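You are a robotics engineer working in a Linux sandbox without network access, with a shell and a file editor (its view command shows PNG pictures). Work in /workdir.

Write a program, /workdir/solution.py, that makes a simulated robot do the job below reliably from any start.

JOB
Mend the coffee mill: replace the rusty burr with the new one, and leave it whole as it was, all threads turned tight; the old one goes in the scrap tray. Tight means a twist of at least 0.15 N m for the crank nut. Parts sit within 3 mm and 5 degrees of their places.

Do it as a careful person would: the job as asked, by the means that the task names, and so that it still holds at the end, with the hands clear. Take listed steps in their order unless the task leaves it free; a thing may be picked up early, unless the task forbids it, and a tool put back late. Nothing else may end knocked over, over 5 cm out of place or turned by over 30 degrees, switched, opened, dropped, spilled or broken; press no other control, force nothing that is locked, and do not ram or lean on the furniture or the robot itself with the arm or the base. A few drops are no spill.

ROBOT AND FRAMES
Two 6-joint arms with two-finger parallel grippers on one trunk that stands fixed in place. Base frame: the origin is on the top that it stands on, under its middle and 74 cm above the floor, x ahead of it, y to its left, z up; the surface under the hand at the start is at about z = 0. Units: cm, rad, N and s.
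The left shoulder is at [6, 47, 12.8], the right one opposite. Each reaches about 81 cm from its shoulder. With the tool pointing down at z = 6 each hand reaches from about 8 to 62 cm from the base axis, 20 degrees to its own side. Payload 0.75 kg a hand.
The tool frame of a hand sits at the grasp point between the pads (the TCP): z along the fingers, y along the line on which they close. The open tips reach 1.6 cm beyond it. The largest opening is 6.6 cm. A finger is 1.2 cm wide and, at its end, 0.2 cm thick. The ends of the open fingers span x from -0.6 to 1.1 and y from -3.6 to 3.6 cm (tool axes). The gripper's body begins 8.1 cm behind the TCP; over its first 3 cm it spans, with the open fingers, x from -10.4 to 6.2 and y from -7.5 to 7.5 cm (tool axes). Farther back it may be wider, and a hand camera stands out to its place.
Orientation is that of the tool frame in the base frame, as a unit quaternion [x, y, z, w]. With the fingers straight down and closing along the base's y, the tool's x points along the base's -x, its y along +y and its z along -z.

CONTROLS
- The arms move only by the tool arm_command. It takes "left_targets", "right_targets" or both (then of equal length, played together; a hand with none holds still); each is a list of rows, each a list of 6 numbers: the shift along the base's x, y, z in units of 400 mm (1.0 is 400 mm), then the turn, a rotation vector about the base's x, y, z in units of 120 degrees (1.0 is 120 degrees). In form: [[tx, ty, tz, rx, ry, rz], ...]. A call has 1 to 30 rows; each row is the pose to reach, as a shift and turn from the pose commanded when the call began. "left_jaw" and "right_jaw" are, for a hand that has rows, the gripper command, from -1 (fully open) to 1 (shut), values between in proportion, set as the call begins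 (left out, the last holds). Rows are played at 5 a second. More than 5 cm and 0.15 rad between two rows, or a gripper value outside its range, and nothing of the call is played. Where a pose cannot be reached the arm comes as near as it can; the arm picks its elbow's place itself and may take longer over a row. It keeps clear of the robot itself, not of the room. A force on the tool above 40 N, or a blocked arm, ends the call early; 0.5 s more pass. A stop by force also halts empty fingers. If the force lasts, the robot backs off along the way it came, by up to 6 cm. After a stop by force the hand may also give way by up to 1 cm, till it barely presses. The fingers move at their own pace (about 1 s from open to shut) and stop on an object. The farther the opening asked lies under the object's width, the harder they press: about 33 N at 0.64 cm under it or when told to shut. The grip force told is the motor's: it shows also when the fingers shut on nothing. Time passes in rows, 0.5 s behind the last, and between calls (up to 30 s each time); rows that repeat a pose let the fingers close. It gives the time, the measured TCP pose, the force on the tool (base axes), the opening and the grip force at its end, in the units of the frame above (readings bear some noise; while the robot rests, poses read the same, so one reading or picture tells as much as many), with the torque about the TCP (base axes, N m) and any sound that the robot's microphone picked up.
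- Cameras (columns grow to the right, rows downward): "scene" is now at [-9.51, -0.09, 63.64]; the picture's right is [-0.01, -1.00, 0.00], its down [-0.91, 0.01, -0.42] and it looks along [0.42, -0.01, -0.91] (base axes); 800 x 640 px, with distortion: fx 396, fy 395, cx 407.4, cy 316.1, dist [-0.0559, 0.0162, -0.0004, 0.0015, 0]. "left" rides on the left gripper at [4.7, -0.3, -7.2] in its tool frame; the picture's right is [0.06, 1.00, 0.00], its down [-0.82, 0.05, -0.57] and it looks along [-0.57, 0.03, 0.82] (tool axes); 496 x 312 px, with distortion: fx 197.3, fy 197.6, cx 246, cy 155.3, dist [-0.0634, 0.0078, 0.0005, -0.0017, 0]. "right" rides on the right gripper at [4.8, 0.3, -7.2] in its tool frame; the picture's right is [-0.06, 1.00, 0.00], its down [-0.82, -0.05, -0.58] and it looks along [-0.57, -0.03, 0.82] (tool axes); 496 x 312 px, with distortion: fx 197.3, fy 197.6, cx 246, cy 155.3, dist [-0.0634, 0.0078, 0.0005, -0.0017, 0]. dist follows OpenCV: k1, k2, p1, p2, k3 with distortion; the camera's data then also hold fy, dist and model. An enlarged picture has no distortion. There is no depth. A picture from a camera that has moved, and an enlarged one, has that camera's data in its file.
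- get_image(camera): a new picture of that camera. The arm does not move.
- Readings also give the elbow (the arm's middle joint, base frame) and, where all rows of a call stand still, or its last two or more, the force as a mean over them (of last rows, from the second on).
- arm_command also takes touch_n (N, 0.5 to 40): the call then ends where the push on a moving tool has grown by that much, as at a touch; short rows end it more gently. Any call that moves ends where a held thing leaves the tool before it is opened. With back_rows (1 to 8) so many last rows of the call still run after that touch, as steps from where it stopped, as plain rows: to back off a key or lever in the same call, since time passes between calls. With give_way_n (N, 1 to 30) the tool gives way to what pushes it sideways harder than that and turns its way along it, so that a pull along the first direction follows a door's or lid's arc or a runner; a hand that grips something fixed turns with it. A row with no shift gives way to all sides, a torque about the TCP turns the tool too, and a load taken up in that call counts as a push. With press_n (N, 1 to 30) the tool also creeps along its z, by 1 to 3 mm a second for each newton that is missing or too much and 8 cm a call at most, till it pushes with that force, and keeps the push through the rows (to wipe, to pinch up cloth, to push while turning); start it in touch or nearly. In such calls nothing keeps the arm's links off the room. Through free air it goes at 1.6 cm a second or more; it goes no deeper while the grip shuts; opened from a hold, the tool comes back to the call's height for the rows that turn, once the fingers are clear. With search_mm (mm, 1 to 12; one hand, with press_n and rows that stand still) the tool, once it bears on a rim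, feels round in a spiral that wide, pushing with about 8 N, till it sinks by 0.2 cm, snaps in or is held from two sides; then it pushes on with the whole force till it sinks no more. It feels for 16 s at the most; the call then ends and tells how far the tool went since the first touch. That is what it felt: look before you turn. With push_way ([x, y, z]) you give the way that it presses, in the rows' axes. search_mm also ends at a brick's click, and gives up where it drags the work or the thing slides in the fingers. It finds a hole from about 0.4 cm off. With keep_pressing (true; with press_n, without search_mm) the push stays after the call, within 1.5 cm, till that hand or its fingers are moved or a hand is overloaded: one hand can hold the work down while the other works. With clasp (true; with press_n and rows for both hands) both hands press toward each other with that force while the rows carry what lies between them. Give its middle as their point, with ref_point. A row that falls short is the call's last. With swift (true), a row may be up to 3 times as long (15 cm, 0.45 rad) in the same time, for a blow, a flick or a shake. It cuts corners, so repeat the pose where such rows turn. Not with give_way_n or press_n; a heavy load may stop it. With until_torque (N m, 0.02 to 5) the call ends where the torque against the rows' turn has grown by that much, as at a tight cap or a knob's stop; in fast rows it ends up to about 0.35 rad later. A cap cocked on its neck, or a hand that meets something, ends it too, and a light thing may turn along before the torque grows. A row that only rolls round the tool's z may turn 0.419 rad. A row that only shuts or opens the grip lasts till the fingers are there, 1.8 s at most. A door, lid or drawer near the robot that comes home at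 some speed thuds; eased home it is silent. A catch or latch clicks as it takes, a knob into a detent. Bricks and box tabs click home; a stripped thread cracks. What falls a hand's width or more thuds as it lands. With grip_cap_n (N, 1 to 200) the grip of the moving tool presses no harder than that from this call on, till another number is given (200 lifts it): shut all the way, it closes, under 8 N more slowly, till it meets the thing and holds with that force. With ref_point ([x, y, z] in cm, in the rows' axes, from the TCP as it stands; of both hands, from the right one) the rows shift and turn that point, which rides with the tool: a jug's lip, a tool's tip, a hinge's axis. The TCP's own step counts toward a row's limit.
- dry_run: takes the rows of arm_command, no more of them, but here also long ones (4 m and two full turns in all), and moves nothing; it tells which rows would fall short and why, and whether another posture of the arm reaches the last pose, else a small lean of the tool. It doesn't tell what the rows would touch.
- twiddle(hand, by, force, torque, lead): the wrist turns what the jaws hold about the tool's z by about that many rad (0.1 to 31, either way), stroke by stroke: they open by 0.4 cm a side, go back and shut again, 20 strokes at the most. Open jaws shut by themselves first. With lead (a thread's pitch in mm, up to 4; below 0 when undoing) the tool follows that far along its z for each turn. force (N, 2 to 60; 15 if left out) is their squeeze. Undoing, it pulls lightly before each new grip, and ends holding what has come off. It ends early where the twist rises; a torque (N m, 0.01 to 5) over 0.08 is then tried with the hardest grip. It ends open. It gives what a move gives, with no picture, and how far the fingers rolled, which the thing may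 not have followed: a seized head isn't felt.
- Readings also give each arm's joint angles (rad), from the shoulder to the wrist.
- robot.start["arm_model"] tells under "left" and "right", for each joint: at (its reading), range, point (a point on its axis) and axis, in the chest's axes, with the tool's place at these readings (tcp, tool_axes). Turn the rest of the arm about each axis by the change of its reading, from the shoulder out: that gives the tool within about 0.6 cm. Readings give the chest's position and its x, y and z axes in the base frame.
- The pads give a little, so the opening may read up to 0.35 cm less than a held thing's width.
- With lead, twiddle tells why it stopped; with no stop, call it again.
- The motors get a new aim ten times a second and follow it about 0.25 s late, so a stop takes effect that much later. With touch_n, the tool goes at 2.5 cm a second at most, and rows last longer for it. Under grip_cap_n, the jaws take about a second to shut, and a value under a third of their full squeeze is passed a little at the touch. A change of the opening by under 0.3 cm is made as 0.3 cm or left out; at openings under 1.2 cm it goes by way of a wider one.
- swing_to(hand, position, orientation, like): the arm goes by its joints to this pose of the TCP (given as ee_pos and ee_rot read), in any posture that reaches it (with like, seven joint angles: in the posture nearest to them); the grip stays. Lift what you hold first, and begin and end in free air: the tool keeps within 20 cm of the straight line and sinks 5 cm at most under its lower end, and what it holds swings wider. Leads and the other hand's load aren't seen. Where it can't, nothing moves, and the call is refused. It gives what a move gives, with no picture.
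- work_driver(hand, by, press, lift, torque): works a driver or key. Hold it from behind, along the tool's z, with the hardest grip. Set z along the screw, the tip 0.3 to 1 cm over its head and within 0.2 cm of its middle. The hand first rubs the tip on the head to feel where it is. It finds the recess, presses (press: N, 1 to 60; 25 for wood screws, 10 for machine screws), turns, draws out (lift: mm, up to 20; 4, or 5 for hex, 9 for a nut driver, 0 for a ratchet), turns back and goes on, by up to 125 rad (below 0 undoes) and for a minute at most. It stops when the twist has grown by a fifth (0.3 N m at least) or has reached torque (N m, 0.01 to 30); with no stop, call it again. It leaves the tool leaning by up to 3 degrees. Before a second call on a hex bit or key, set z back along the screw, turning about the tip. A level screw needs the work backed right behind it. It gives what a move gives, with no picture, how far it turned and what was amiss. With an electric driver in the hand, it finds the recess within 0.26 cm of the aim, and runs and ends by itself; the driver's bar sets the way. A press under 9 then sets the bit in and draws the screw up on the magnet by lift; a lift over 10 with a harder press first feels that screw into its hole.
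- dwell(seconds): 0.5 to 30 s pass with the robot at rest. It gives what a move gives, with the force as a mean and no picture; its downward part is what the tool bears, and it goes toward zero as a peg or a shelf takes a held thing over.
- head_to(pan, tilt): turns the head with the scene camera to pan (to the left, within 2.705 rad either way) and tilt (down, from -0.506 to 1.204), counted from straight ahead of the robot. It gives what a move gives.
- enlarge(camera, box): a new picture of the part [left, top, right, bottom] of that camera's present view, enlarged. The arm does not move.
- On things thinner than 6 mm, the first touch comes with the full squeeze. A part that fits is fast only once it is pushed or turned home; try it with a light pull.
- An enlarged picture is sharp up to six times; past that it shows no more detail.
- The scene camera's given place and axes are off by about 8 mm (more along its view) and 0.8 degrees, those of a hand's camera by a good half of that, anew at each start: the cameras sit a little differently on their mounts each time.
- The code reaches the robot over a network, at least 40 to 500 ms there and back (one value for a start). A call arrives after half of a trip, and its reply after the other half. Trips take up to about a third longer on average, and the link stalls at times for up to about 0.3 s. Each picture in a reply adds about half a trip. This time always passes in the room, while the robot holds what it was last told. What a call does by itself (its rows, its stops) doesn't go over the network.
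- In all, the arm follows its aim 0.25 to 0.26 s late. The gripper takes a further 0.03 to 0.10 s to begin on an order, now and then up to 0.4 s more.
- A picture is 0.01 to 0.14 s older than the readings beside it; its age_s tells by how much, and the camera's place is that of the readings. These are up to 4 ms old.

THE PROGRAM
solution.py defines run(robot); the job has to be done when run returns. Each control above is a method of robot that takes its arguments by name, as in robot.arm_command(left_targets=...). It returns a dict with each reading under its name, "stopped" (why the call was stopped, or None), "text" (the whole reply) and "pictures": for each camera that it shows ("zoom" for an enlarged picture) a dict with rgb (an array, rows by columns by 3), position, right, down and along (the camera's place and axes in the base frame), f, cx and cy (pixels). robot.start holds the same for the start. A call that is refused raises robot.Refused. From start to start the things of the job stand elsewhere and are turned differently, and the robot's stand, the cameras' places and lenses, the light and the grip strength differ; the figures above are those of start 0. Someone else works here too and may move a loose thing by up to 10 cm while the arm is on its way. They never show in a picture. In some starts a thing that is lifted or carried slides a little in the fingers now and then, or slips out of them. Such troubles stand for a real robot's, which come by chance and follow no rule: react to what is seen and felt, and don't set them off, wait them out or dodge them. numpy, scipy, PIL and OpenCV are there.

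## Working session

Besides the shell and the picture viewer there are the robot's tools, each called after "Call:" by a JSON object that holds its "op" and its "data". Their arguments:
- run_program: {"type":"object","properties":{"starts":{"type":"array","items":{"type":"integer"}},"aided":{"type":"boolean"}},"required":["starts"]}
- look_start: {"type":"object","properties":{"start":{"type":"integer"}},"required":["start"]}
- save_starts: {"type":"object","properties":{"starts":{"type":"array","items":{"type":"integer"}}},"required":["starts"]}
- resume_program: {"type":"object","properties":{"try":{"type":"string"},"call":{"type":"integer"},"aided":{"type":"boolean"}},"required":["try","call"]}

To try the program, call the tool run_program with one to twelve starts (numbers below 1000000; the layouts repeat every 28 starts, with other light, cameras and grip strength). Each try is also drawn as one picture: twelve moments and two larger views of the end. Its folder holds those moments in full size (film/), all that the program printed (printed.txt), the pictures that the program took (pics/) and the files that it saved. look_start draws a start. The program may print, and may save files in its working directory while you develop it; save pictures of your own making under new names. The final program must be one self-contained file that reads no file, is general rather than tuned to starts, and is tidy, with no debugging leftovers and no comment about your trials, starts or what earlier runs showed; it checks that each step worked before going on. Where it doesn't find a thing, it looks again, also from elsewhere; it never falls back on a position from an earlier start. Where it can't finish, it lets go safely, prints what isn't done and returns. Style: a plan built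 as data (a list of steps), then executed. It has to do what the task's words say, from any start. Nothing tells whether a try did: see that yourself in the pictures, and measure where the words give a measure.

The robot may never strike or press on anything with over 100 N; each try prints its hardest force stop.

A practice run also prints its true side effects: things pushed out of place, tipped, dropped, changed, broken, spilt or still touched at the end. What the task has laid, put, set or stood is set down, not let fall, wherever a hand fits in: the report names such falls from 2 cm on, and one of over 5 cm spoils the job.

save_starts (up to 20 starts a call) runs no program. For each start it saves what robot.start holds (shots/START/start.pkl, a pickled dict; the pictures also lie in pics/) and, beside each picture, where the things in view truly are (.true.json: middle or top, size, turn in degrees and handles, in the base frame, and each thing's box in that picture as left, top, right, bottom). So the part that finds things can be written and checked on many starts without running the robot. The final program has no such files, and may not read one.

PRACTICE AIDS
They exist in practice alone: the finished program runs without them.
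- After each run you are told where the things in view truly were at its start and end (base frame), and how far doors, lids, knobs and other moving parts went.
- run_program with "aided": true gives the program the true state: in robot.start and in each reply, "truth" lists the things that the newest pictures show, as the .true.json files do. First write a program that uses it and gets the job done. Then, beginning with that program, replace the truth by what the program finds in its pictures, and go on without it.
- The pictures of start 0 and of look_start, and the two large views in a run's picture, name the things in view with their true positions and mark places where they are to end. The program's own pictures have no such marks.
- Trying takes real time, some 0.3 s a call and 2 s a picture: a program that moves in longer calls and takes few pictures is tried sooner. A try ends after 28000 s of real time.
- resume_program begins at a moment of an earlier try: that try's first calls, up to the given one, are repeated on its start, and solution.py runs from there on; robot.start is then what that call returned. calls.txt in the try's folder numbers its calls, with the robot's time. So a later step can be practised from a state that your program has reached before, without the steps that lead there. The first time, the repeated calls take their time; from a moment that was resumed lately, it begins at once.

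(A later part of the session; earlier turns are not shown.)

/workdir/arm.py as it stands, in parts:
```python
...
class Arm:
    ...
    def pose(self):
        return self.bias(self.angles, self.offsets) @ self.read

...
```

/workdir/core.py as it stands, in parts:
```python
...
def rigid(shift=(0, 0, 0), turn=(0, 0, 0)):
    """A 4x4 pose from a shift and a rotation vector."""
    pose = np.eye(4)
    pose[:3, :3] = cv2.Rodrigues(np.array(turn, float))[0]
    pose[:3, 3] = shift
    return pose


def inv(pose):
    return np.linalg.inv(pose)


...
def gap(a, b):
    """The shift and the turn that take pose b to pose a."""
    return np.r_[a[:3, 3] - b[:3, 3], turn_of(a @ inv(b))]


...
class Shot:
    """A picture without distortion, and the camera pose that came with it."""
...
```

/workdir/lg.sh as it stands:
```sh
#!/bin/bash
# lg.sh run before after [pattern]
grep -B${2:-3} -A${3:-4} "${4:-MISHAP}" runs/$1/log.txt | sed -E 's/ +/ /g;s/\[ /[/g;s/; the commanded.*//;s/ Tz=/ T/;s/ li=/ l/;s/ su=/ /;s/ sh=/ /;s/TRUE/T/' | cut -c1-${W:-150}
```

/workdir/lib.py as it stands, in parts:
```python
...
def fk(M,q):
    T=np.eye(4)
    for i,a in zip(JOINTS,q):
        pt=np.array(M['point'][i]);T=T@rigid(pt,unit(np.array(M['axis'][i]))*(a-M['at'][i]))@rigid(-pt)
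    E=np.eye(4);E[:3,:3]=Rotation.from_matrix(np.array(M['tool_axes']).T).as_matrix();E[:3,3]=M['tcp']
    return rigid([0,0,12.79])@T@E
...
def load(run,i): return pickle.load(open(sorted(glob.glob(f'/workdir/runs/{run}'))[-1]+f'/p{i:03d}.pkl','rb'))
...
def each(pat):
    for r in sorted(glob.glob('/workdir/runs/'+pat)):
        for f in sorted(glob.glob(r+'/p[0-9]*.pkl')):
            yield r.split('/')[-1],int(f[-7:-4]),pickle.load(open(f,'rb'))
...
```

Call:
{"op": "run_program", "data": {"starts": [9,11,18,4], "aided": true}}

```text
start 9: the program ran to its end; ended at 969 s after 522 calls; force stops 0; side effects: none; picture: runs/029_start9/film.png
truly, at the start (base frame, cm): coffee mill middle [14.5, 5.0, 8.6], turned 90.0 degrees; new burr middle [17.2, -35.6, 1.5], turned 176.0 degrees; bean hopper middle [14.5, 5.0, 10.1], turned 90.0 degrees; setting ring middle [14.5, 5.0, 14.0], turned 90.0 degrees; mill crank middle [14.5, 7.2, 16.0], turned 90.0 degrees; crank nut middle [14.5, 5.0, 16.7], turned 90.0 degrees; rusty burr middle [14.5, 5.0, 8.8], turned 90.0 degrees; scrap tray top [25.8, 35.6, 0.4], turned 81.0 degrees; scrap tray middle [25.8, 35.6, 1.3], turned 81.0 degrees; spares tray middle [19.9, -24.8, 0.8], turned 81.0 degrees
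truly, at the end (base frame, cm): coffee mill middle [14.5, 5.0, 8.6], turned 90.0 degrees; new burr middle [14.4, 5.0, 8.8], turned 156.0 degrees; bean hopper middle [14.4, 5.0, 10.1], turned 90.0 degrees; setting ring middle [14.5, 5.0, 14.0], turned 89.0 degrees; mill crank middle [14.4, 7.2, 16.0], turned 90.0 degrees; crank nut middle [14.5, 5.0, 16.7], turned 97.0 degrees; rusty burr middle [26.2, 35.6, 1.9], turned 90.0 degrees; scrap tray top [25.8, 35.6, 0.4], turned 81.0 degrees; scrap tray middle [25.8, 35.6, 1.3], turned 81.0 degrees; spares tray middle [19.9, -24.8, 0.8], turned 81.0 degrees
mishap: the crank does not go over the spindle

start 11: the program ran to its end; ended at 839 s after 483 calls; force stops 0; side effects: none; picture: runs/029_start11/film.png
truly, at the start (base frame, cm): coffee mill middle [19.5, 0.0, 8.6], turned 90.0 degrees; new burr middle [22.3, -41.5, 1.5], turned -150.0 degrees; bean hopper middle [19.5, 0.0, 10.1], turned 90.0 degrees; setting ring middle [19.5, 0.0, 14.0], turned 90.0 degrees; mill crank middle [19.5, 2.2, 16.0], turned 90.0 degrees; crank nut middle [19.5, 0.0, 16.7], turned 90.0 degrees; rusty burr middle [19.5, 0.0, 8.8], turned 90.0 degrees; scrap tray top [33.2, 30.6, 0.4], turned 91.0 degrees; scrap tray middle [33.2, 30.6, 1.3], turned 91.0 degrees; spares tray middle [22.9, -32.2, 0.8], turned 64.0 degrees
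truly, at the end (base frame, cm): coffee mill middle [19.5, -0.1, 8.6], turned 90.0 degrees; new burr middle [19.5, -0.1, 8.8], turned -150.0 degrees; bean hopper middle [19.4, -0.1, 10.1], turned 90.0 degrees; setting ring middle [19.5, -0.1, 14.0], turned 89.0 degrees; mill crank middle [19.5, 2.1, 16.0], turned 90.0 degrees; crank nut middle [19.5, -0.1, 16.7], turned -86.0 degrees; rusty burr middle [32.7, 29.9, 1.9], turned 90.0 degrees; scrap tray top [33.3, 30.5, 0.4], turned 91.0 degrees; spares tray middle [22.9, -32.2, 0.8], turned 64.0 degrees; scrap tray middle [33.3, 30.5, 1.3], turned 91.0 degrees
mishap: the crank does not go over the spindle

start 18: the program ran to its end; ended at 933 s after 425 calls; force stops 0; side effects: none; picture: runs/029_start18/film.png
truly, at the start (base frame, cm): coffee mill middle [24.5, 5.0, 8.6], turned 90.0 degrees; new burr middle [31.0, -26.4, 1.9], turned 32.0 degrees; bean hopper middle [24.5, 5.0, 10.1], turned 90.0 degrees; setting ring middle [24.5, 5.0, 14.0], turned 90.0 degrees; mill crank middle [24.5, 7.2, 16.0], turned 90.0 degrees; crank nut middle [24.5, 5.0, 16.7], turned 90.0 degrees; rusty burr middle [24.5, 5.0, 8.8], turned 90.0 degrees; scrap tray top [24.3, 36.3, 0.4], turned 73.0 degrees; scrap tray middle [24.3, 36.3, 1.3], turned 73.0 degrees; spares tray middle [28.1, -29.5, 0.8], turned 128.0 degrees
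truly, at the end (base frame, cm): coffee mill middle [24.5, 5.0, 8.6], turned 90.0 degrees; new burr middle [24.5, 5.1, 8.8], turned 93.0 degrees; bean hopper middle [1.6, 12.8, 2.8], turned 88.0 degrees; spacer sleeve middle [17.8, 19.9, 0.9], turned 90.0 degrees; setting ring middle [24.1, 20.0, 0.5], turned 88.0 degrees; mill crank middle [33.2, 18.2, 1.5], turned 155.0 degrees; crank nut middle [37.6, 11.2, 0.9], turned -169.0 degrees; rusty burr middle [24.0, 35.7, 1.9], turned 87.0 degrees; scrap tray top [24.3, 36.3, 0.4], turned 73.0 degrees; scrap tray middle [24.3, 36.3, 1.3], turned 73.0 degrees; spares tray middle [28.1, -29.5, 0.8], turned 128.0 degrees
mishap: the hopper is not to be seen
mishap: the hopper is not to be seen
mishap: the hopper is not to be seen
mishap: the hopper is not to be seen
mishap: the hopper is not to be seen
mishap: the hopper is not to be seen
mishap: the hopper is not to be seen

start 4: the program ran to its end; ended at 1018 s after 491 calls; force stops 0; side effects: none; picture: runs/029_start4/film.png
truly, at the start (base frame, cm): coffee mill middle [14.5, 5.0, 8.6], turned 90.0 degrees; new burr middle [21.5, -34.6, 1.9], turned -39.0 degrees; bean hopper middle [14.5, 5.0, 10.1], turned 90.0 degrees; setting ring middle [14.5, 5.0, 14.0], turned 90.0 degrees; mill crank middle [14.5, 7.2, 16.0], turned 90.0 degrees; crank nut middle [14.5, 5.0, 16.7], turned 90.0 degrees; rusty burr middle [14.5, 5.0, 8.8], turned 90.0 degrees; scrap tray top [29.6, 33.6, 0.4], turned 81.0 degrees; scrap tray middle [29.6, 33.6, 1.3], turned 81.0 degrees; spares tray middle [19.8, -30.1, 0.8], turned 83.0 degrees
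truly, at the end (base frame, cm): coffee mill middle [14.5, 5.0, 8.6], turned 90.0 degrees; new burr middle [14.5, 5.0, 8.8], turned -31.0 degrees; bean hopper middle [14.5, 5.0, 10.1], turned 90.0 degrees; setting ring middle [14.5, 4.9, 14.0], turned 89.0 degrees; mill crank middle [14.5, 7.2, 16.0], turned 90.0 degrees; crank nut middle [14.5, 5.0, 16.7], turned 108.0 degrees; rusty burr middle [30.0, 33.3, 1.9], turned 95.0 degrees; scrap tray top [29.6, 33.6, 0.4], turned 81.0 degrees; scrap tray middle [29.6, 33.6, 1.3], turned 81.0 degrees; spares tray middle [19.8, -30.2, 0.8], turned 83.0 degrees
mishap: stopped in row 5 (left hand): the held thing left the tool; the commanded pose is now the measured one
```

```bash
cd /workdir && W=170 ./lg.sh 029_start9 7 3; echo; W=170 ./lg.sh 029_start11 7 1; echo; awk '/STEP 6/,/STEP 7/' runs/029_start18/log.txt | tail -8 | cut -c1-170;  awk '/STEP 9/,0' runs/029_start18/log.txt | head -14 | cut -c1-200
```

```text
 over l c372 t=668 p=[14.71 4.82 19.85] err=[-0.17 -0.09 0.03 -0.71 -0.66 0.33] F=[0.2 1.1 -3. ] T0.01 o=2.18 g=32.2 
 p97 held crank 0.70 93 [0.08 0.06 2.03] [-0.1 -0.4 111.9] T [14.1, 7.2, 18.6] y92 t2 z16.9
 in l c374 t=671 p=[14.64 4.82 18.9 ] err=[-0.25 -0.09 0.58 -1.36 -0.89 0.34] F=[-0.3 -2.8 3.2] T0.04 o=2.18 g=32.0 
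 foot [-0.22 -0.13 16.92] [-0.9 1.36]
 p98 held crank 0.70 92 [0.08 0.06 2.03] [0. -0.5 111.9] T [14.1, 7.2, 18.6] y92 t2 z16.9
 in l c376 t=674 p=[14.68 4.86 18.89] err=[-0.21 -0.05 0.98 -1.52 -0.4 -0.05] F=[-1.5 -1.5 6.1] T-0.01 o=2.18 g=31.8 
 foot [-0.19 -0.1 16.92] [-0.4 1.52]
 MISHAP the crank does not go over the spindle
 choose left [17.72 20.41 2.03] [-0. 0.5] 16.51 16.51 16.51
 p100 held crank 0.68 90 [0.04 0.05 2.05] [1. -0.3 112.3] T [14.9, 20.9, 4.2] y158 t3 z2.5
 down l c386 t=690 p=[17.74 20.35 1.9 ] err=[0.02 -0.07 -0.15 -0.22 0.07 -0.03] F=[0.4 -1.9 3.5] T0.01 o=2.18 g=32.1 

 over r c329 t=560 p=[18.99 -0.21 19.64] err=[-0.24 0.01 -0.1 -0.5 -0.51 0.18] F=[-0.3 -0.6 -4.6] T-0.03 o=2.15 g=32.9 
 p97 held crank 0.62 78 [0.1 -0.17 1.94] [-1.7 0.8 -110.8] T [19.1, 2.1, 18.8] y90 t2 z17.1
 in r c331 t=563 p=[18.91 -0.27 18.9 ] err=[-0.32 -0.06 0.66 0.55 -0.3 0.26] F=[-3.6 -9.3 -5.5] T-0.02 o=2.15 g=33.3 
 foot [-0.31 -0.05 17. ] [-0.3 -0.55]
 p98 held crank 0.61 76 [0.11 -0.15 1.93] [-1.6 0.2 -110.5] T [19.1, 2.1, 18.8] y90 t3 z17.1
 in r c333 t=566 p=[18.9 -0.25 18.89] err=[-0.33 -0.05 1.06 1.32 0.14 0.02] F=[-1.3 -4.5 0.7] T-0.07 o=2.15 g=33.3 
 foot [-0.33 -0.01 17. ] [0.15 -1.32]
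 MISHAP the crank does not go over the spindle
 choose right [8.78 -13.73 1.94] [-0.01 1.67] 15.63 15.63 15.63

 at l c184 t=393 p=[24.02  5.18 12.36] err=[-0.03  0.15 -0.11 -0.07  0.16  0.25] F=[-2.7  6.4 -4.2] Tz=0.0 o=3.28 g=0.0  
 shut l c185 t=394 p=[23.97  5.05 12.41] yaw=0 F=[-0.3 -0.3  1. ] Tz=-0.03 o=1.76 g=33.0  
  p48 held hopper sh=0.69 su=111 [-0.01 -0.03  5.07] [   1.2    0.2 -179.2] TRUE [24.5, 5.2, 22.0] y90 t0 z19.2
 choose left [10.1  10.41  5.07] [0.   1.26] 16.24 16.24 16.24
  p50 held hopper sh=0.72 su=117 [-0.01 -0.04  5.3 ] [   1.1    0.2 -179.2] TRUE [10.6, 10.5, 5.2] y89 t1 z2.3
 down l c193 t=410 p=[ 9.95 10.32  5.33] err=[-0.14 -0.09  0.02 -0.61  0.09  0.26] F=[-1.   4.6 -0.4] Tz=0.07 o=1.73 g=33.1  
  p51 l loose hopper r2 sh=0.69 sc=1.06  up [ 9.9  10.3   0.06] y-0 TRUE [10.5, 10.3, 2.8] y90 t0 z0.0
STEP 7 scrap rusty burr call=196 t=414 pics=51
STEP 9 install hopper call=293 t=571 pics=73
 choose left [10.05 10.29  5.2 ] [-0.47  0.  ] 0.0 0.0 0.0
  p74 l loose hopper NONE TRUE [1.6, 12.8, 2.8] y88 t0 z0.0
  p75 l loose hopper r13 sh=0.13 sc=0.15  up [ 4.3  11.52  0.09] y-47 TRUE [1.6, 12.8, 2.8] y88 t0 z0.0
 new [(np.float64(44.0), np.float64(-53.0), 0.0595), (np.float64(2.0), np.float64(18.0), 0.0571), (np.float64(45.0), np.float64(56.0), 0.0506), (np.float64(6.0), np.float64(14.0), 0.0444), (np.float64
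  p77 s loose hopper r5 sh=0.35 sc=0.47 next=0.21 (68, 0) [ 48.36 -60.34   2.31] y-147 TRUE [1.6, 12.8, 2.8] y88 t0 z0.0
  p78 s loose hopper r5 sh=0.44 sc=0.49 next=0.46 (180, 0) [ 1.41 13.59  5.85] y0 TRUE [1.6, 12.8, 2.8] y88 t0 z0.0
  p79 s loose hopper r5 sh=0.28 sc=0.39 next=0.14 (68, 0) [50.88 50.54  2.3 ] y-165 TRUE [1.6, 12.8, 2.8] y88 t0 z0.0
  p80 s loose hopper r18 sh=0.32 sc=0.37 next=0.28 (68, 0) [ 32.15 -24.45   2.2 ] y-75 TRUE [1.6, 12.8, 2.8] y88 t0 z0.0
  p81 s loose hopper r18 sh=0.14 sc=0.15 next=0.13 (68, 0) [ 2.91 13.4   2.35] y102 TRUE [1.6, 12.8, 2.8] y88 t0 z0.0
  p82 s loose hopper r18 sh=0.38 sc=0.37 next=0.28 (68, 0) [27.57 33.31  2.28] y-59 TRUE [1.6, 12.8, 2.8] y88 t0 z0.0
  p83 l loose hopper r14 sh=0.16 sc=0.15  (68, 0) [27.78 17.28  2.18] y-104 TRUE [1.6, 12.8, 2.8] y88 t0 z0.0
  p84 r loose hopper r14 sh=0.15 sc=0.17 next=0.17 (180, 0) [46.62  0.51  5.76] y0 TRUE [1.6, 12.8, 2.8] y88 t0 z0.0
 MISHAP the hopper is not to be seen
```

View /workdir/runs/029_start18/film.png

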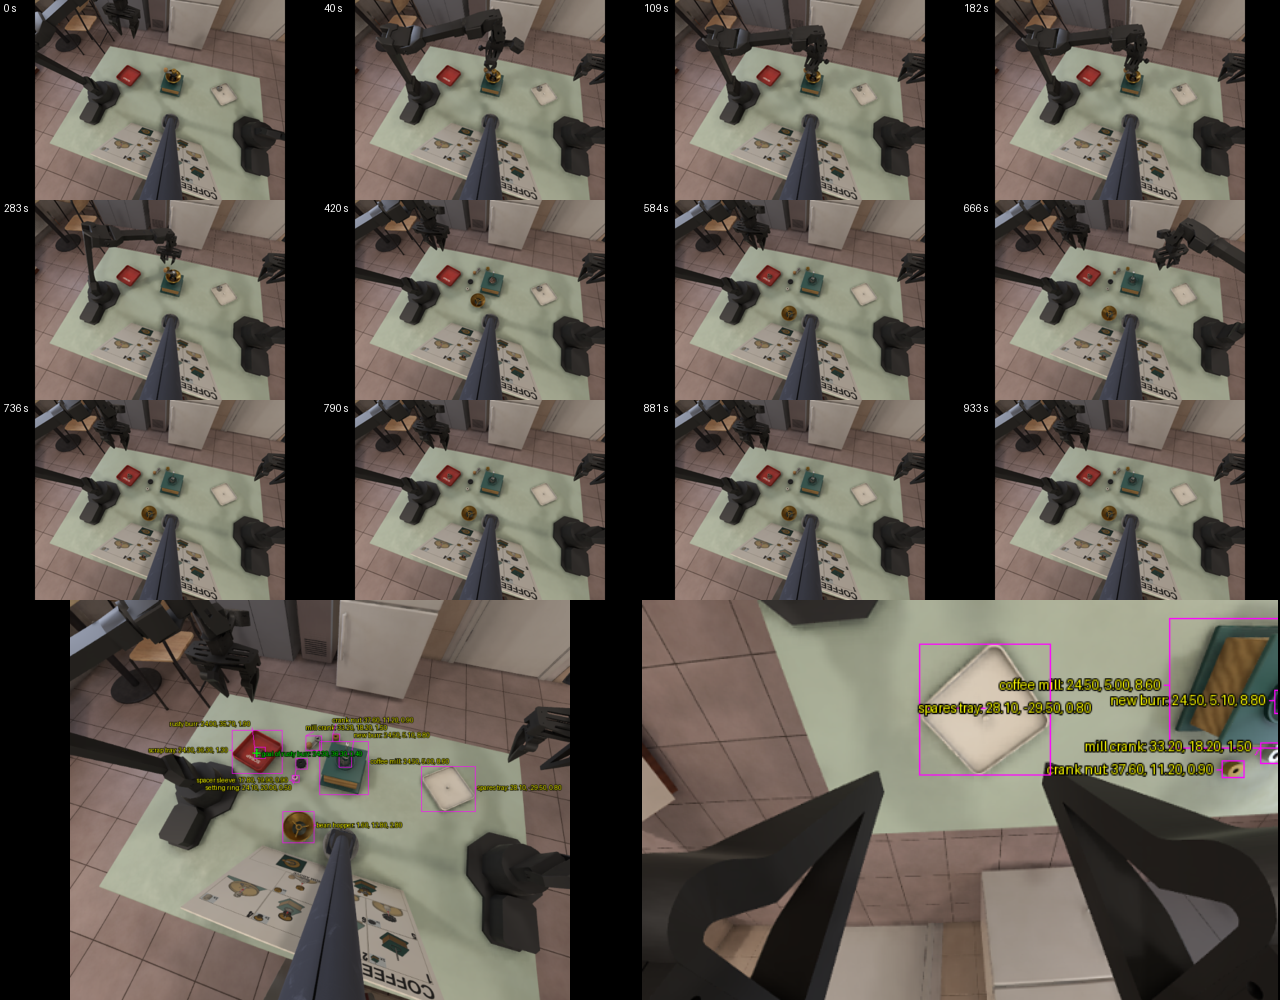

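```bash
cd /workdir && for r in runs/029_* runs/026_start{0,3,4}; do echo $r $(grep " over " $r/log.txt | sed -E 's/.*err=\[ *([^ ]+) +([^ ]+).*/\1,\2/'); done; W=170 ./lg.sh 029_start11 16 0 | head -10; grep -E "^(31[5-9]|32[0-9]) " runs/029_start11/calls.txt | tr '\n' ';'; python - <<'E'
import pickle,numpy as np,types
np.set_printoptions(precision=3,suppress=True)
import solution as S
for r in ('029_start9','029_start11','029_start4'):
  for i in (9,12,13):
    u=pickle.Unpickler(open(f'runs/{r}/s{i}.pkl','rb'));u.persistent_load=lambda k:None if k=='robot' else getattr(S,k)
    job=u.load()[0];print(r,i,job.worker.trim)
E
```

```text
runs/029_start11 0.01,-0.02 -0.,0.01 -0.05,0.02 0.01,0.01 -0.24,0.01 MISHAP the crank does not go over the spindle -0.23,-0.01 -0.06,0.01
runs/029_start18 0.09,0.05
runs/029_start4 0.02,0.01 -0.01,-0.04 -0.02,0.01 -0.01,0. 0.04,0.03 0.02,-0.
runs/029_start9 -0.01,0.03 -0.01,-0.03 0.01,0.06 0.09,0.03 -0.17,-0.09 MISHAP the crank does not go over the spindle -0.08,-0.05 -0.,0.01
runs/026_start0 0.11,-0.08 -0.01,-0.03 0.01,0.02 0.01,0.01 -0.09,0.19 -0.01,0.04 MISHAP install nut the nut does not go over the spindle 0.03,0.04
runs/026_start3 0.01,-0. 0.,0.01 0.02,-0.01 0.,0.05 0.1,0.01 -0.02,-0.03
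runs/026_start4 -0.07,-0.09 -0.02,-0.04 -0.09,-0. -0.04,-0.03 0.11,0.01 0.04,0.01
 choose right [9.73 -15.49 1.85] [-0.64 0. ] 0 0.0 0.0
 p92 r loose crank r5 0.66 sc=1.07 up [9.65 -15.57 0.06] y-68 T [12.1, -14.6, 1.5] y23 t3 z-0.2
 choose right [9.8 -15.57 1.91] [-0.52 0. ] 0 0.0 0.0
 at r c320 t=548 p=[9.77 -15.44 1.9 ] err=[-0.03 0.14 -0.01 0.32 0.01 -0.12] F=[0. 2.6 -1.6] T-0.01 o=4.0 g=0.1 
 shut r c321 t=549 p=[9.77 -15.43 1.91] yaw=-1 F=[-0.5 -1.9 0.1] T0.02 o=2.15 g=33.2 
 p93 held crank 0.67 83 [0.09 -0.12 1.94] [-1.3 -0.5 -111.3] T [12.1, -14.6, 4.6] y22 t3 z2.8
 p94 held crank 0.60 76 [0.1 -0.14 1.94] [-1.5 -0.1 -110.4] T [20.1, 4.2, 21.1] y90 t1 z19.5
 p95 mill r 0.80 98 d=[-0.06 -0.03 0.01 -0.03 0.01 -0.11] at=[19.35 -0.21 0. ] -0.6 T [19.5, 0.0, 8.6] y90 t0 z0.0
 p96 held crank 0.63 79 [0.1 -0.16 1.95] [-1.7 0.6 -110.6] T [19.2, 2.1, 19.5] y90 t1 z17.9
 over r c329 t=560 p=[18.99 -0.21 19.64] err=[-0.24 0.01 -0.1 -0.5 -0.51 0.18] F=[-0.3 -0.6 -4.6] T-0.03 o=2.15 g=32.9 
315 540.0 s enlarge;316 541.2 s dry_run;317 542.6 s arm_command;318 544.7 s arm_command;319 546.5 s arm_command;320 547.8 s arm_command;321 549.3 s arm_command;322 551.1 s arm_command;323 551.2 s enlarge;324 556.0 s arm_command;325 556.1 s enlarge;326 556.6 s enlarge;327 558.2 s arm_command;328 560.3 s arm_command;329 560.4 s enlarge;029_start9 9 [ 0. -0.  0.  0.  0.  0.]
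029_start9 12 [-0. -0. -0. -0.  0. -0.]
029_start9 13 [ 0.   -0.    0.01  0.   -0.    0.  ]
029_start11 9 [ 0. -0.  0. -0.  0.  0.]
029_start11 12 [-0. -0. -0.  0.  0. -0.]
029_start11 13 [-0. -0.  0.  0. -0.  0.]
029_start4 9 [0. 0. 0. 0. 0. 0.]
029_start4 12 [-0. -0.  0.  0. -0. -0.]
029_start4 13 [-0. -0. -0.  0.  0. -0.]
```

```bash
cd /workdir && cat > t29.py <<'E'
from lib import *
for r in ('029_start11','029_start9'):
  st=pickle.load(open('shots/'+r.split('start')[1]+'/start.pkl','rb')) if os.path.exists('shots/'+r.split('start')[1]) else None
  for _,i,p in each(r):
    if p['tag'].startswith('install') and p.get('hand') and p['hand']['part'] in('crank','ring'):
        h=p['hand'];M=st['arm_model'][h['name']];read=Shot(p).pose@inv(h['given'])
        F=rigid(np.array(st['chest position'])-(0,0,12.79))@fk(M,h['angles'])
        if read[2,3]>17: print(r[4:],i,h['part'],read[:3,3],'pic-fk',gap(read,F)[:3],'aim-read',gap(h['aim'],read)[:3],'age',p.get('age_s'))
E
python t29.py
```

```text
start11 87 ring [21.25  0.4  21.47] pic-fk [-0.01  0.03 -0.04] aim-read [-0.01 -0.05  1.66] age 0.044
start11 88 ring [21.24  0.41 21.49] pic-fk [-0.02  0.04 -0.02] aim-read [-0.   -0.07  1.64] age 0.022
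start11 89 ring [19.11  0.52 20.06] pic-fk [-0.04  0.02 -0.02] aim-read [-0.03 -0.14  1.5 ] age 0.03
start11 90 ring [19.1   0.57 18.5 ] pic-fk [0.03 0.01 0.04] aim-read [-0.   -0.13  1.57] age 0.024
start11 94 crank [19.45  2.44 21.71] pic-fk [-0.24 -0.01 -0.05] aim-read [ 0.23 -0.19  1.82] age 0.036
start11 95 crank [19.45  2.44 21.71] pic-fk [-0.24 -0.01 -0.05] aim-read [ 0.23 -0.19  1.82] age 0.051
start11 96 crank [18.58  0.39 20.01] pic-fk [-0.23 -0.01 -0.01] aim-read [ 0.23 -0.13  1.72] age 0.034
start11 97 crank [18.5   0.32 19.27] pic-fk [-0.21 -0.04 -0.01] aim-read [ 0.32 -0.02  0.98] age 0.054
start11 98 crank [18.5   0.35 19.27] pic-fk [-0.21  0.01  0.04] aim-read [ 0.33 -0.02  0.57] age 0.03
start11 105 crank [19.44  2.49 21.56] pic-fk [-0.22 -0.05 -0.04] aim-read [ 0.22 -0.15  1.61] age 0.023
start11 106 crank [19.44  2.48 21.57] pic-fk [-0.22 -0.06 -0.03] aim-read [ 0.22 -0.14  1.6 ] age 0.047
start11 107 crank [18.62  0.42 20.12] pic-fk [-0.26  0.02  0.  ] aim-read [ 0.21 -0.09  1.32] age 0.029
start11 108 crank [18.81  0.45 18.54] pic-fk [-0.2  -0.05 -0.03] aim-read [ 0.04 -0.05  1.38] age 0.03
start9 87 ring [16.99  5.52 20.75] pic-fk [-0.04 -0.02 -0.01] aim-read [-0.06  0.15  1.33] age 0.109
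start9 88 ring [16.98  5.53 20.75] pic-fk [-0.04 -0.01 -0.01] aim-read [-0.05  0.14  1.33] age 0.107
start9 89 ring [14.9   5.51 19.45] pic-fk [ 0.01 -0.    0.01] aim-read [-0.07  0.05  1.33] age 0.104
start9 90 ring [14.81  5.56 18.01] pic-fk [ 0.    0.01 -0.01] aim-read [ 0.04 -0.04  1.26] age 0.108
start9 94 crank [15.64  3.23 21.03] pic-fk [-0.14 -0.14 -0.02] aim-read [-0.03  0.2   1.38] age 0.126
start9 95 crank [15.58  3.28 21.06] pic-fk [-0.19 -0.09  0.01] aim-read [0.03 0.15 1.36] age 0.128
start9 96 crank [14.41  5.22 19.8 ] pic-fk [-0.08 -0.05  0.  ] aim-read [0.15 0.18 1.14] age 0.134
start9 97 crank [14.34  5.22 18.85] pic-fk [-0.08 -0.09  0.05] aim-read [0.23 0.14 0.61] age 0.131
start9 98 crank [14.38  5.26 18.85] pic-fk [-0.08 -0.07 -0.04] aim-read [0.2  0.08 0.21] age 0.118
start9 105 crank [15.48  3.33 21.02] pic-fk [-0.1  -0.07 -0.03] aim-read [0.1  0.03 1.32] age 0.124
start9 106 crank [15.48  3.32 21.04] pic-fk [-0.1  -0.09 -0.01] aim-read [0.1  0.04 1.29] age 0.126
start9 107 crank [14.58  5.12 19.56] pic-fk [-0.08 -0.08 -0.01] aim-read [0.11 0.11 1.11] age 0.116
start9 108 crank [14.57  5.17 19.65] pic-fk [-0.09 -0.04 -0.04] aim-read [0.05 0.16 1.15] age 0.11
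start9 109 crank [14.65  5.2  18.22] pic-fk [-0.12 -0.04  0.  ] aim-read [-0.02  0.1   1.1 ] age 0.107
```

```bash
cd /workdir && cat > t29.py <<'E'
from lib import *
for r in ('029_start11','029_start9','029_start4','029_start18'):
  st=pickle.load(open('shots/'+r.split('start')[1]+'/start.pkl','rb'))
  for name in ('left','right'):
    A=[];b=[];w=[]
    for _,i,p in each(r):
        if p.get('hand') and p['hand']['name']==name:
            h=p['hand'];M=st['arm_model'][name];read=Shot(p).pose@inv(h['given'])
            F=rigid(np.array(st['chest position'])-(0,0,12.79))@fk(M,h['angles']);g=gap(read,F)
            A.append(np.hstack([np.eye(3),F[:3,:3]])[:2][:,[0,1,3,4]]);b.append(g[:2]);w.append(g[3:5])
    A=np.vstack(A);b=np.concatenate(b);w=np.degrees(np.concatenate(w))
    x=np.linalg.lstsq(A,b,rcond=None)[0];y=np.linalg.lstsq(A,w,rcond=None)[0]
    print(r,name,len(b)//2,'pos world/tool',x,'res',(b-A@x).std().round(3),'| rot',y,'res',(w-A@y).std().round(3),'chest',st['chest position'],np.array(st['chest axes'])[0], 'tcp-read',np.array(M['tcp'])+st['chest position']-np.array(st[name+'_ee_pos']))
print(p.keys())
E
python t29.py; grep -n "enlarge\|get_image" runs/00[2-6]*/solution.py | head -5; grep -rh -i -A3 "zoom" runs/00[2-9]*/printed.txt | head -10 | cut -c1-400
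```

```text
029_start11 left 8 pos world/tool [-0.03 -0.08 -0.07  0.1 ] res 0.02 | rot [-0.03  0.02  0.03  0.04] res 0.051 chest [-0.01, -0.01, 12.82] [1. 0. 0.] tcp-read [-0.03 -0.02  0.01]
029_start11 right 103 pos world/tool [-0.08 -0.15 -0.07  0.17] res 0.026 | rot [-0.01 -0.01 -0.02 -0.06] res 0.048 chest [-0.01, -0.01, 12.82] [1. 0. 0.] tcp-read [ 0.01 -0.01  0.02]
029_start9 left 104 pos world/tool [-0.08  0.05 -0.09 -0.06] res 0.03 | rot [-0.06  0.14 -0.12 -0.09] res 0.06 chest [-0.02, 0.0, 12.8] [1. 0. 0.] tcp-read [-0.03  0.    0.01]
029_start9 right 7 pos world/tool [-0.07  0.15 -0.07 -0.14] res 0.016 | rot [-0.05  0.06 -0.11 -0.08] res 0.03 chest [-0.02, 0.0, 12.8] [1. 0. 0.] tcp-read [-0.03  0.01  0.01]
029_start4 left 97 pos world/tool [ 0.08 -0.05  0.07  0.03] res 0.028 | rot [-0.04  0.04 -0.04 -0.11] res 0.057 chest [-0.01, 0.0, 12.82] [1. 0. 0.] tcp-read [0.   0.01 0.01]
029_start4 right 7 pos world/tool [ 0.07 -0.12  0.04  0.13] res 0.024 | rot [-0.04  0.07 -0.01  0.  ] res 0.067 chest [-0.01, 0.0, 12.82] [1. 0. 0.] tcp-read [-0.02  0.01  0.03]
029_start18 left 60 pos world/tool [-0.08  0.01 -0.09  0.02] res 0.029 | rot [-0.01 -0.1  -0.05  0.12] res 0.063 chest [0.0, 0.01, 12.8] [1. 0. 0.] tcp-read [-0.01 -0.02  0.  ]
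029_start18 right 14 pos world/tool [-0.17  0.11 -0.16 -0.15] res 0.028 | rot [ 0.11 -0.09  0.14  0.18] res 0.058 chest [0.0, 0.01, 12.8] [1. 0. 0.] tcp-read [0.   0.02 0.  ]
dict_keys(['position', 'right', 'down', 'along', 'f', 'cx', 'cy', 'fy', 'dist', 'model', 'age_s', 'rgb', 'truth', 'tag', 't', 'calls'])
runs/004_start0/solution.py:5:    r=robot.get_image(camera='scene')
runs/004_start0/solution.py:7:    robot.enlarge(camera='scene',box=[370,240,510,380])
runs/004_start0/solution.py:8:    robot.enlarge(camera='scene',box=[540,200,680,340])
runs/004_start0/solution.py:11:        robot.get_image(camera='scene')
runs/004_start0/solution.py:12:        robot.enlarge(camera='scene',box=[200,150,600,550])
```

```bash
cd /workdir && wc -l core.py models.py arm.py job.py dev.py && cat build.sh && cat core.py
```

```text
  329 core.py
  420 models.py
  257 arm.py
  718 job.py
   83 dev.py
 1807 total
#!/bin/bash
# build.sh [last] [resume pkl] [extra file]
cd /workdir
R=None; [ -n "$2" ] && R="'/workdir/$2'"
( cat core.py models.py arm.py job.py dev.py; echo "LAST=${1:-None};RESUME=$R"; [ -n "$3" ] && cat $3 ) > solution.py
python -c "import solution"
import copy
from collections import namedtuple

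import cv2
import numpy as np
from scipy.ndimage import distance_transform_edt, gaussian_filter1d
from scipy.spatial.transform import Rotation

# ---------------------------------------------------------------- geometry


def rigid(shift=(0, 0, 0), turn=(0, 0, 0)):
    """A 4x4 pose from a shift and a rotation vector."""
    pose = np.eye(4)
    pose[:3, :3] = cv2.Rodrigues(np.array(turn, float))[0]
    pose[:3, 3] = shift
    return pose


def inv(pose):
    return np.linalg.inv(pose)


def carry(pose, points):
    return np.asarray(points, float) @ pose[:3, :3].T + pose[:3, 3]


def turn_of(pose):
    return Rotation.from_matrix(pose[:3, :3]).as_rotvec()


def unit(v):
    return v / (np.linalg.norm(v, axis=-1, keepdims=True) + 1e-12)


def wrap(angle, period=2 * np.pi):
    return (angle + period / 2) % period - period / 2


def placed(point, yaw=0.0):
    return rigid(point, (0, 0, yaw))


def yaw_of(pose):
    return np.arctan2(pose[1, 0], pose[0, 0])


def tilt_of(pose):
    return np.arccos(min(abs(pose[2, 2]), 1))


def raised(pose, height):
    return rigid((0, 0, height)) @ pose


def nudged(pose, x, pivot):
    """The pose, shifted by x[:3] and turned by x[3:] about a height on its axis, in its own frame."""
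    return pose @ rigid(np.add((0, 0, pivot), x[:3]), x[3:]) @ rigid((0, 0, -pivot))


def gap(a, b):
    """The shift and the turn that take pose b to pose a."""
    return np.r_[a[:3, 3] - b[:3, 3], turn_of(a @ inv(b))]


def moved(pose, step):
    out = rigid(turn=step[3:]) @ pose
    out[:3, 3] = pose[:3, 3] + step[:3]
    return out


def ramp(x, low, high):
    """0 at low, 1 at high, straight between."""
    return np.clip((x - low) / (high - low), 0, 1)


# ---------------------------------------------------------------- pictures


class Shot:
    """A picture without distortion, and the camera pose that came with it."""

    def __init__(self, pic, top=None):
        rgb = np.ascontiguousarray(pic["rgb"])
        self.f, self.centre = pic["f"], np.array([pic["cx"], pic["cy"]])
        if "dist" in pic:
            lens = np.array([[self.f, 0, pic["cx"]], [0, pic["fy"], pic["cy"]], [0, 0, 1]])
            ideal = lens.copy()
            ideal[1, 1] = self.f
            rgb = cv2.undistort(rgb, lens, np.array(pic["dist"], float), None, ideal)
        self.rgb = rgb.astype(np.float32)
        self.size = np.array(rgb.shape[1::-1])
        self.pose = np.eye(4)
        axes = np.column_stack([pic["right"], pic["down"], pic["along"]])
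        self.pose[:3, :3] = Rotation.from_matrix(axes).as_matrix()
        self.pose[:3, 3] = pic["position"]
        self.top = self._top_colour(np.float32([150, 165, 142]) if top is None else top)
        self.rgb /= self.top
        self.clear = np.ones(rgb.shape[:2], np.uint8)

    def _top_colour(self, usual):
        """The colour of the lit work top: the commonest pale green, used as white."""
        px = cv2.blur(self.rgb, (3, 3))[::4, ::4].reshape(-1, 3) + 1
        green = np.log(px[:, 1] ** 2 / (px[:, 0] * px[:, 2]))
        warm = np.log(px[:, 0] / px[:, 2])
        px = px[(green > 0.1) & (green < 0.45) & (np.abs(warm) < 0.35) & (px[:, 1] > 60)]
        if len(px) < 300:
            return usual
        return np.median(px[px[:, 1] >= np.median(px[:, 1])], axis=0)

    def coarser(self, f):
        """The same picture with this focal length, if that makes it smaller."""
        other, scale = copy.copy(self), min(f / self.f, 1)
        other.rgb, other.clear = (cv2.resize(a, None, fx=scale, fy=scale, interpolation=cv2.INTER_AREA) for a in (self.rgb, self.clear))
        other.f, other.centre, other.size = self.f * scale, (self.centre + 0.5) * scale - 0.5, np.array(other.clear.shape[::-1])
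        return other

    def project(self, points):
        """Pixels of points given in the camera's frame."""
        return points[..., :2] / np.maximum(points[..., 2:], 0.1) * self.f + self.centre

    def box_round(self, points, margin):
        """The part of the picture that shows these points and so many cm round them."""
        uv, room = self.project(points), margin * self.f / np.maximum(points[:, 2:], 3)
        low, high = np.clip([(uv - room).min(axis=0), (uv + room).max(axis=0)], 0, self.size)
        half = self.size / 2 * max(*((high - low) / self.size), 0.2)
        middle = np.clip((low + high) / 2, half, self.size - half)
        return np.r_[middle - half, middle + half].round().tolist()

    def cover(self, points):
        """Marks what lies behind the hull of these points as hidden."""
        hull = cv2.convexHull(np.int32(np.round(self.project(points))))
        cv2.fillConvexPoly(self.clear, hull, 0)
        cv2.polylines(self.clear, [hull], True, 0, 7)

    def within(self, uv):
        inside = np.all((uv >= 2) & (uv <= self.size - 3), axis=-1)
        at = np.clip(np.round(uv), 0, self.size - 1).astype(int)
        return inside & (self.clear[at[..., 1], at[..., 0]] > 0)

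    def colours(self, uv):
        count = uv.size // 2
        rows = np.resize(np.float32(uv), (count // 512 + 1, 512, 2))
        found = cv2.remap(self.rgb, rows, None, cv2.INTER_LINEAR, borderMode=cv2.BORDER_REPLICATE)
        return found.reshape(-1, 3)[:count].reshape(uv.shape[:-1] + (3,))


def light(c):
    return c.mean(axis=-1)


def warmth(c):
    """Above 0 for brass, wood and rust, below 0 for the mill's teal."""
    return np.log((c[..., 0] + 0.04) / (c[..., 2] + 0.04))


def greenness(c):
    """About 0 for the work top, below 0 for grey things."""
    return np.log((c[..., 1] + 0.04) ** 2 / ((c[..., 0] + 0.04) * (c[..., 2] + 0.04)))


def is_top(c):
    return ramp(light(c), 0.3, 0.45) * ramp(np.abs(warmth(c)), 0.25, 0.15)


def is_teal(c):
    return ramp(warmth(c), -0.1, -0.25) * ramp(light(c), 0.85, 0.7)


def is_brass(c):
    return ramp(warmth(c), 0.35, 0.7)


def is_rust(c):
    return ramp(np.log((c[..., 0] + 0.04) / (c[..., 1] + 0.04)), 0.12, 0.25)


def is_steel(c):
    return ramp(greenness(c), -0.05, -0.15) * ramp(np.abs(warmth(c)), 0.35, 0.2) * ramp(light(c), 0.25, 0.4)


def is_red(c):
    return ramp(np.log((c[..., 0] + 0.04) / (c[..., 1] + 0.04)), 0.6, 0.9)


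def is_dark(c):
    return ramp(light(c), 0.55, 0.4)


def is_iron(c):
    return ramp(light(c), 0.85, 0.6) * ramp(greenness(c), -0.03, -0.1) * ramp(np.abs(warmth(c)), 0.35, 0.2)


# Each kind of edge weighs a step from the colour inside it to the colour outside.
EDGE_KINDS = {
    "any": lambda a, b: 1.0,
    "dark": lambda a, b: is_dark(a) * ramp(light(b) - light(a), 0.03, 0.12),
    "teal": lambda a, b: is_top(b) * ramp(light(b) - light(a), 0.03, 0.12) * ramp(warmth(a) - warmth(b), 0.0, -0.15),
    "brass": lambda a, b: ramp(warmth(a), 0.05, 0.3) * ramp(warmth(b), 0.25, 0.1),
    "warm": lambda a, b: np.maximum(ramp(warmth(a) - warmth(b), 0.05, 0.2), is_red(b) - is_red(a)),
}


class Curve:
    """Samples of an edge in the camera's frame; its inside lies to the right of its run."""

    def __init__(self, kind, points, runs, seen=True, weight=1.0, swell=0.0):
        self.kind, self.points, self.runs, self.weight, self.swell = kind, points, runs, weight, swell
        self.seen, self.round = np.broadcast_to(seen, len(points)), False

    def weighed(self, weight):
        self.weight *= weight
        return self

    def thinned(self, step):
        return Curve(self.kind, self.points[::step], self.runs[::step], self.seen[::step], self.weight, self.swell)

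    def pixels(self, shot):
        uv = shot.project(self.points)
        run = unit(shot.project(self.points + 0.01 * self.runs) - uv)
        normal = np.column_stack([run[:, 1], -run[:, 0]])
        return uv + normal * (self.swell * shot.f / self.points[:, 2:]), normal


def line(kind, pose, a, b, count, **options):
    a, b = carry(pose, [a, b])
    share = (np.arange(count)[:, None] + 0.5) / count
    return Curve(kind, a + share * (b - a), np.tile(unit(b - a), (count, 1)), **options)


def edge_scores(shot, curve, reach):
    """For each sample, how much like the curve's edge each step along its normal looks."""
    uv, normal = curve.pixels(shot)
    steps = np.arange(-reach - 3, reach + 3.01, 0.5)
    along = uv[:, None] + steps[:, None] * normal[:, None]
    side = np.column_stack([-normal[:, 1], normal[:, 0]])[:, None]
    strip = sum(shot.colours(along + k * side) for k in (-1, 0, 1)) / 3
    slope = np.linalg.norm(gaussian_filter1d(strip, 1.4, axis=1, order=1), axis=-1) * 2
    strip = gaussian_filter1d(strip, 1.0, axis=1)
    fits = EDGE_KINDS[curve.kind](strip[:, :-10], strip[:, 10:]) * shot.within(along[:, 5:-5])
    return uv, normal, steps[5:-5], slope[:, 5:-5], fits * curve.seen[:, None]


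def find_edges(shot, curve, reach):
    """The best edge near each sample: its pixel, its normal and a weight from 0 to 1."""
    uv, normal, steps, slope, fits = edge_scores(shot, curve, reach)
    peak = np.zeros(slope.shape, bool)
    peak[:, 1:-1] = (slope[:, 1:-1] > slope[:, :-2]) & (slope[:, 1:-1] >= slope[:, 2:])
    worth = peak * fits * ramp(slope, 0.012, 0.05)
    best = np.argmax(worth * np.sqrt(slope) * np.exp(-0.7 * (steps / reach) ** 2), axis=1)
    best, row = np.clip(best, 1, len(steps) - 2), np.arange(len(uv))
    a, b, c = slope[row, best - 1], slope[row, best], slope[row, best + 1]
    offset = steps[best] + 0.25 * np.clip((a - c) / (a - 2 * b + c - 1e-9), -1, 1)
    return uv + offset[:, None] * normal, normal, worth[row, best]


class Fit:
    """Fits model(x) -> [(shot, curve), ...] to the edges in the pictures, x about 0 +- spread."""

    def __init__(self, model, spread, start=None, reaches=(8, 5, 3, 2, 2), noise=0.7):
        spread = np.array(spread, float)
        x = np.zeros(len(spread)) if start is None else np.array(start, float)
        for reach in reaches:
            pairs = model(x)
            found = [find_edges(shot, curve, reach) for shot, curve in pairs]
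            target, normal, worth = (np.concatenate(part) for part in zip(*found))
            trust = np.concatenate([np.full(len(c.points), c.weight) for _, c in pairs])

            def misses(y):
                uv = np.concatenate([c.pixels(s)[0] for s, c in model(y)])
                return np.sum((uv - target) * normal, axis=1)

            miss = misses(x)
            slopes = np.column_stack([(misses(x + 1e-4 * e) - miss) / 1e-4 for e in np.eye(len(x))])
            step = np.zeros(len(x))
            for scale in np.geomspace(reach, max(0.5, reach / 5), 8):
                w = worth * trust / (1 + ((miss + slopes @ step) / scale) ** 2) ** 2 / noise ** 2
                info = slopes.T @ (w[:, None] * slopes) + np.diag(spread ** -2)
                step = np.linalg.solve(info, -slopes.T @ (w * miss) - x / spread ** 2)
            x = x + step
        self.x, self.info, self.error = x, info, np.sqrt(np.diag(np.linalg.inv(info)))
        self.pairs, self.miss, self.worth, self.target = model(x), misses(x), worth, target
        seen = np.concatenate([c.seen & s.within(c.pixels(s)[0]) for s, c in self.pairs])
        self.hits = seen * worth * np.exp(-0.5 * (self.miss / 0.8) ** 2)
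        self.support = float(np.sum(self.hits * trust))
        self.share = self.support / max(np.sum(seen * trust), 1e-9)


def grid(*spans):
    """Every combination of steps along the axes; each span is (reach, step)."""
    axes = [np.arange(-round(reach / step), round(reach / step) + 1) * step for reach, step in spans]
    return np.stack(np.meshgrid(*axes, indexing="ij"), axis=-1).reshape(-1, len(spans))


def shift_scores(shot, curves, shifts, width=1.5):
    """For each shift in the camera's frame, the share of the curves that it lays on edges."""
    total, count = np.zeros(len(shifts)), 1e-9
    for curve in curves:
        if curve.seen.any():
            uv, normal = curve.pixels(shot)
            swell = (uv - shot.project(curve.points))[curve.seen, None]
            uv = shot.project(curve.points[curve.seen, None] + shifts) + swell
            across = width * normal[curve.seen, None]
            a, b, c, d = (shot.colours(uv + k) for k in (-across, across, across[..., ::-1] * (1, -1), across[..., ::-1] * (-1, 1)))
            step = np.linalg.norm(a - b, axis=-1) - np.linalg.norm(c - d, axis=-1)
            total += curve.weight * np.sum(EDGE_KINDS[curve.kind](a, b) * np.sqrt(ramp(step, 0.02, 0.25)) * shot.within(uv), axis=0)
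            count += curve.weight * len(uv)
    return total / count


def circle(kind, pose, radius, z, count, side=0, centred=True, **options):
    """A circle about the pose's z; side 1 keeps the half that faces the camera, -1 the other."""
    a = np.arange(count) * 2 * np.pi / count
    out = np.column_stack([np.cos(a), np.sin(a), np.zeros(count)]) @ pose[:3, :3].T
    points = carry(pose, [0, 0, z]) + out * np.reshape(radius, (-1, 1))
    facing = -np.sum(out * unit(points), axis=1)
    curve = Curve(kind, points, np.cross(out, pose[:3, 2]), side * facing >= 0, **options)
    curve.round = centred
    return curve


def flanks(kind, pose, low, high, count, **options):
    """The two straight outlines of a cone about the pose's z; low and high are (z, radius)."""
    eye = inv(pose)[:3, 3]
    level = low[1] + (high[1] - low[1]) * (eye[2] - low[0]) / (high[0] - low[0])
    middle, half = np.arctan2(eye[1], eye[0]), np.arccos(np.clip(level / (np.hypot(*eye[:2]) + 1e-9), -1, 1))
    a, b, c, d = ((r * np.cos(t), r * np.sin(t), z) for t in (middle - half, middle + half) for z, r in (low, high))
    options["seen"] = 0.5 < half < 2.6
    return [line(kind, pose, a, b, count, **options), line(kind, pose, d, c, count, **options)]
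```

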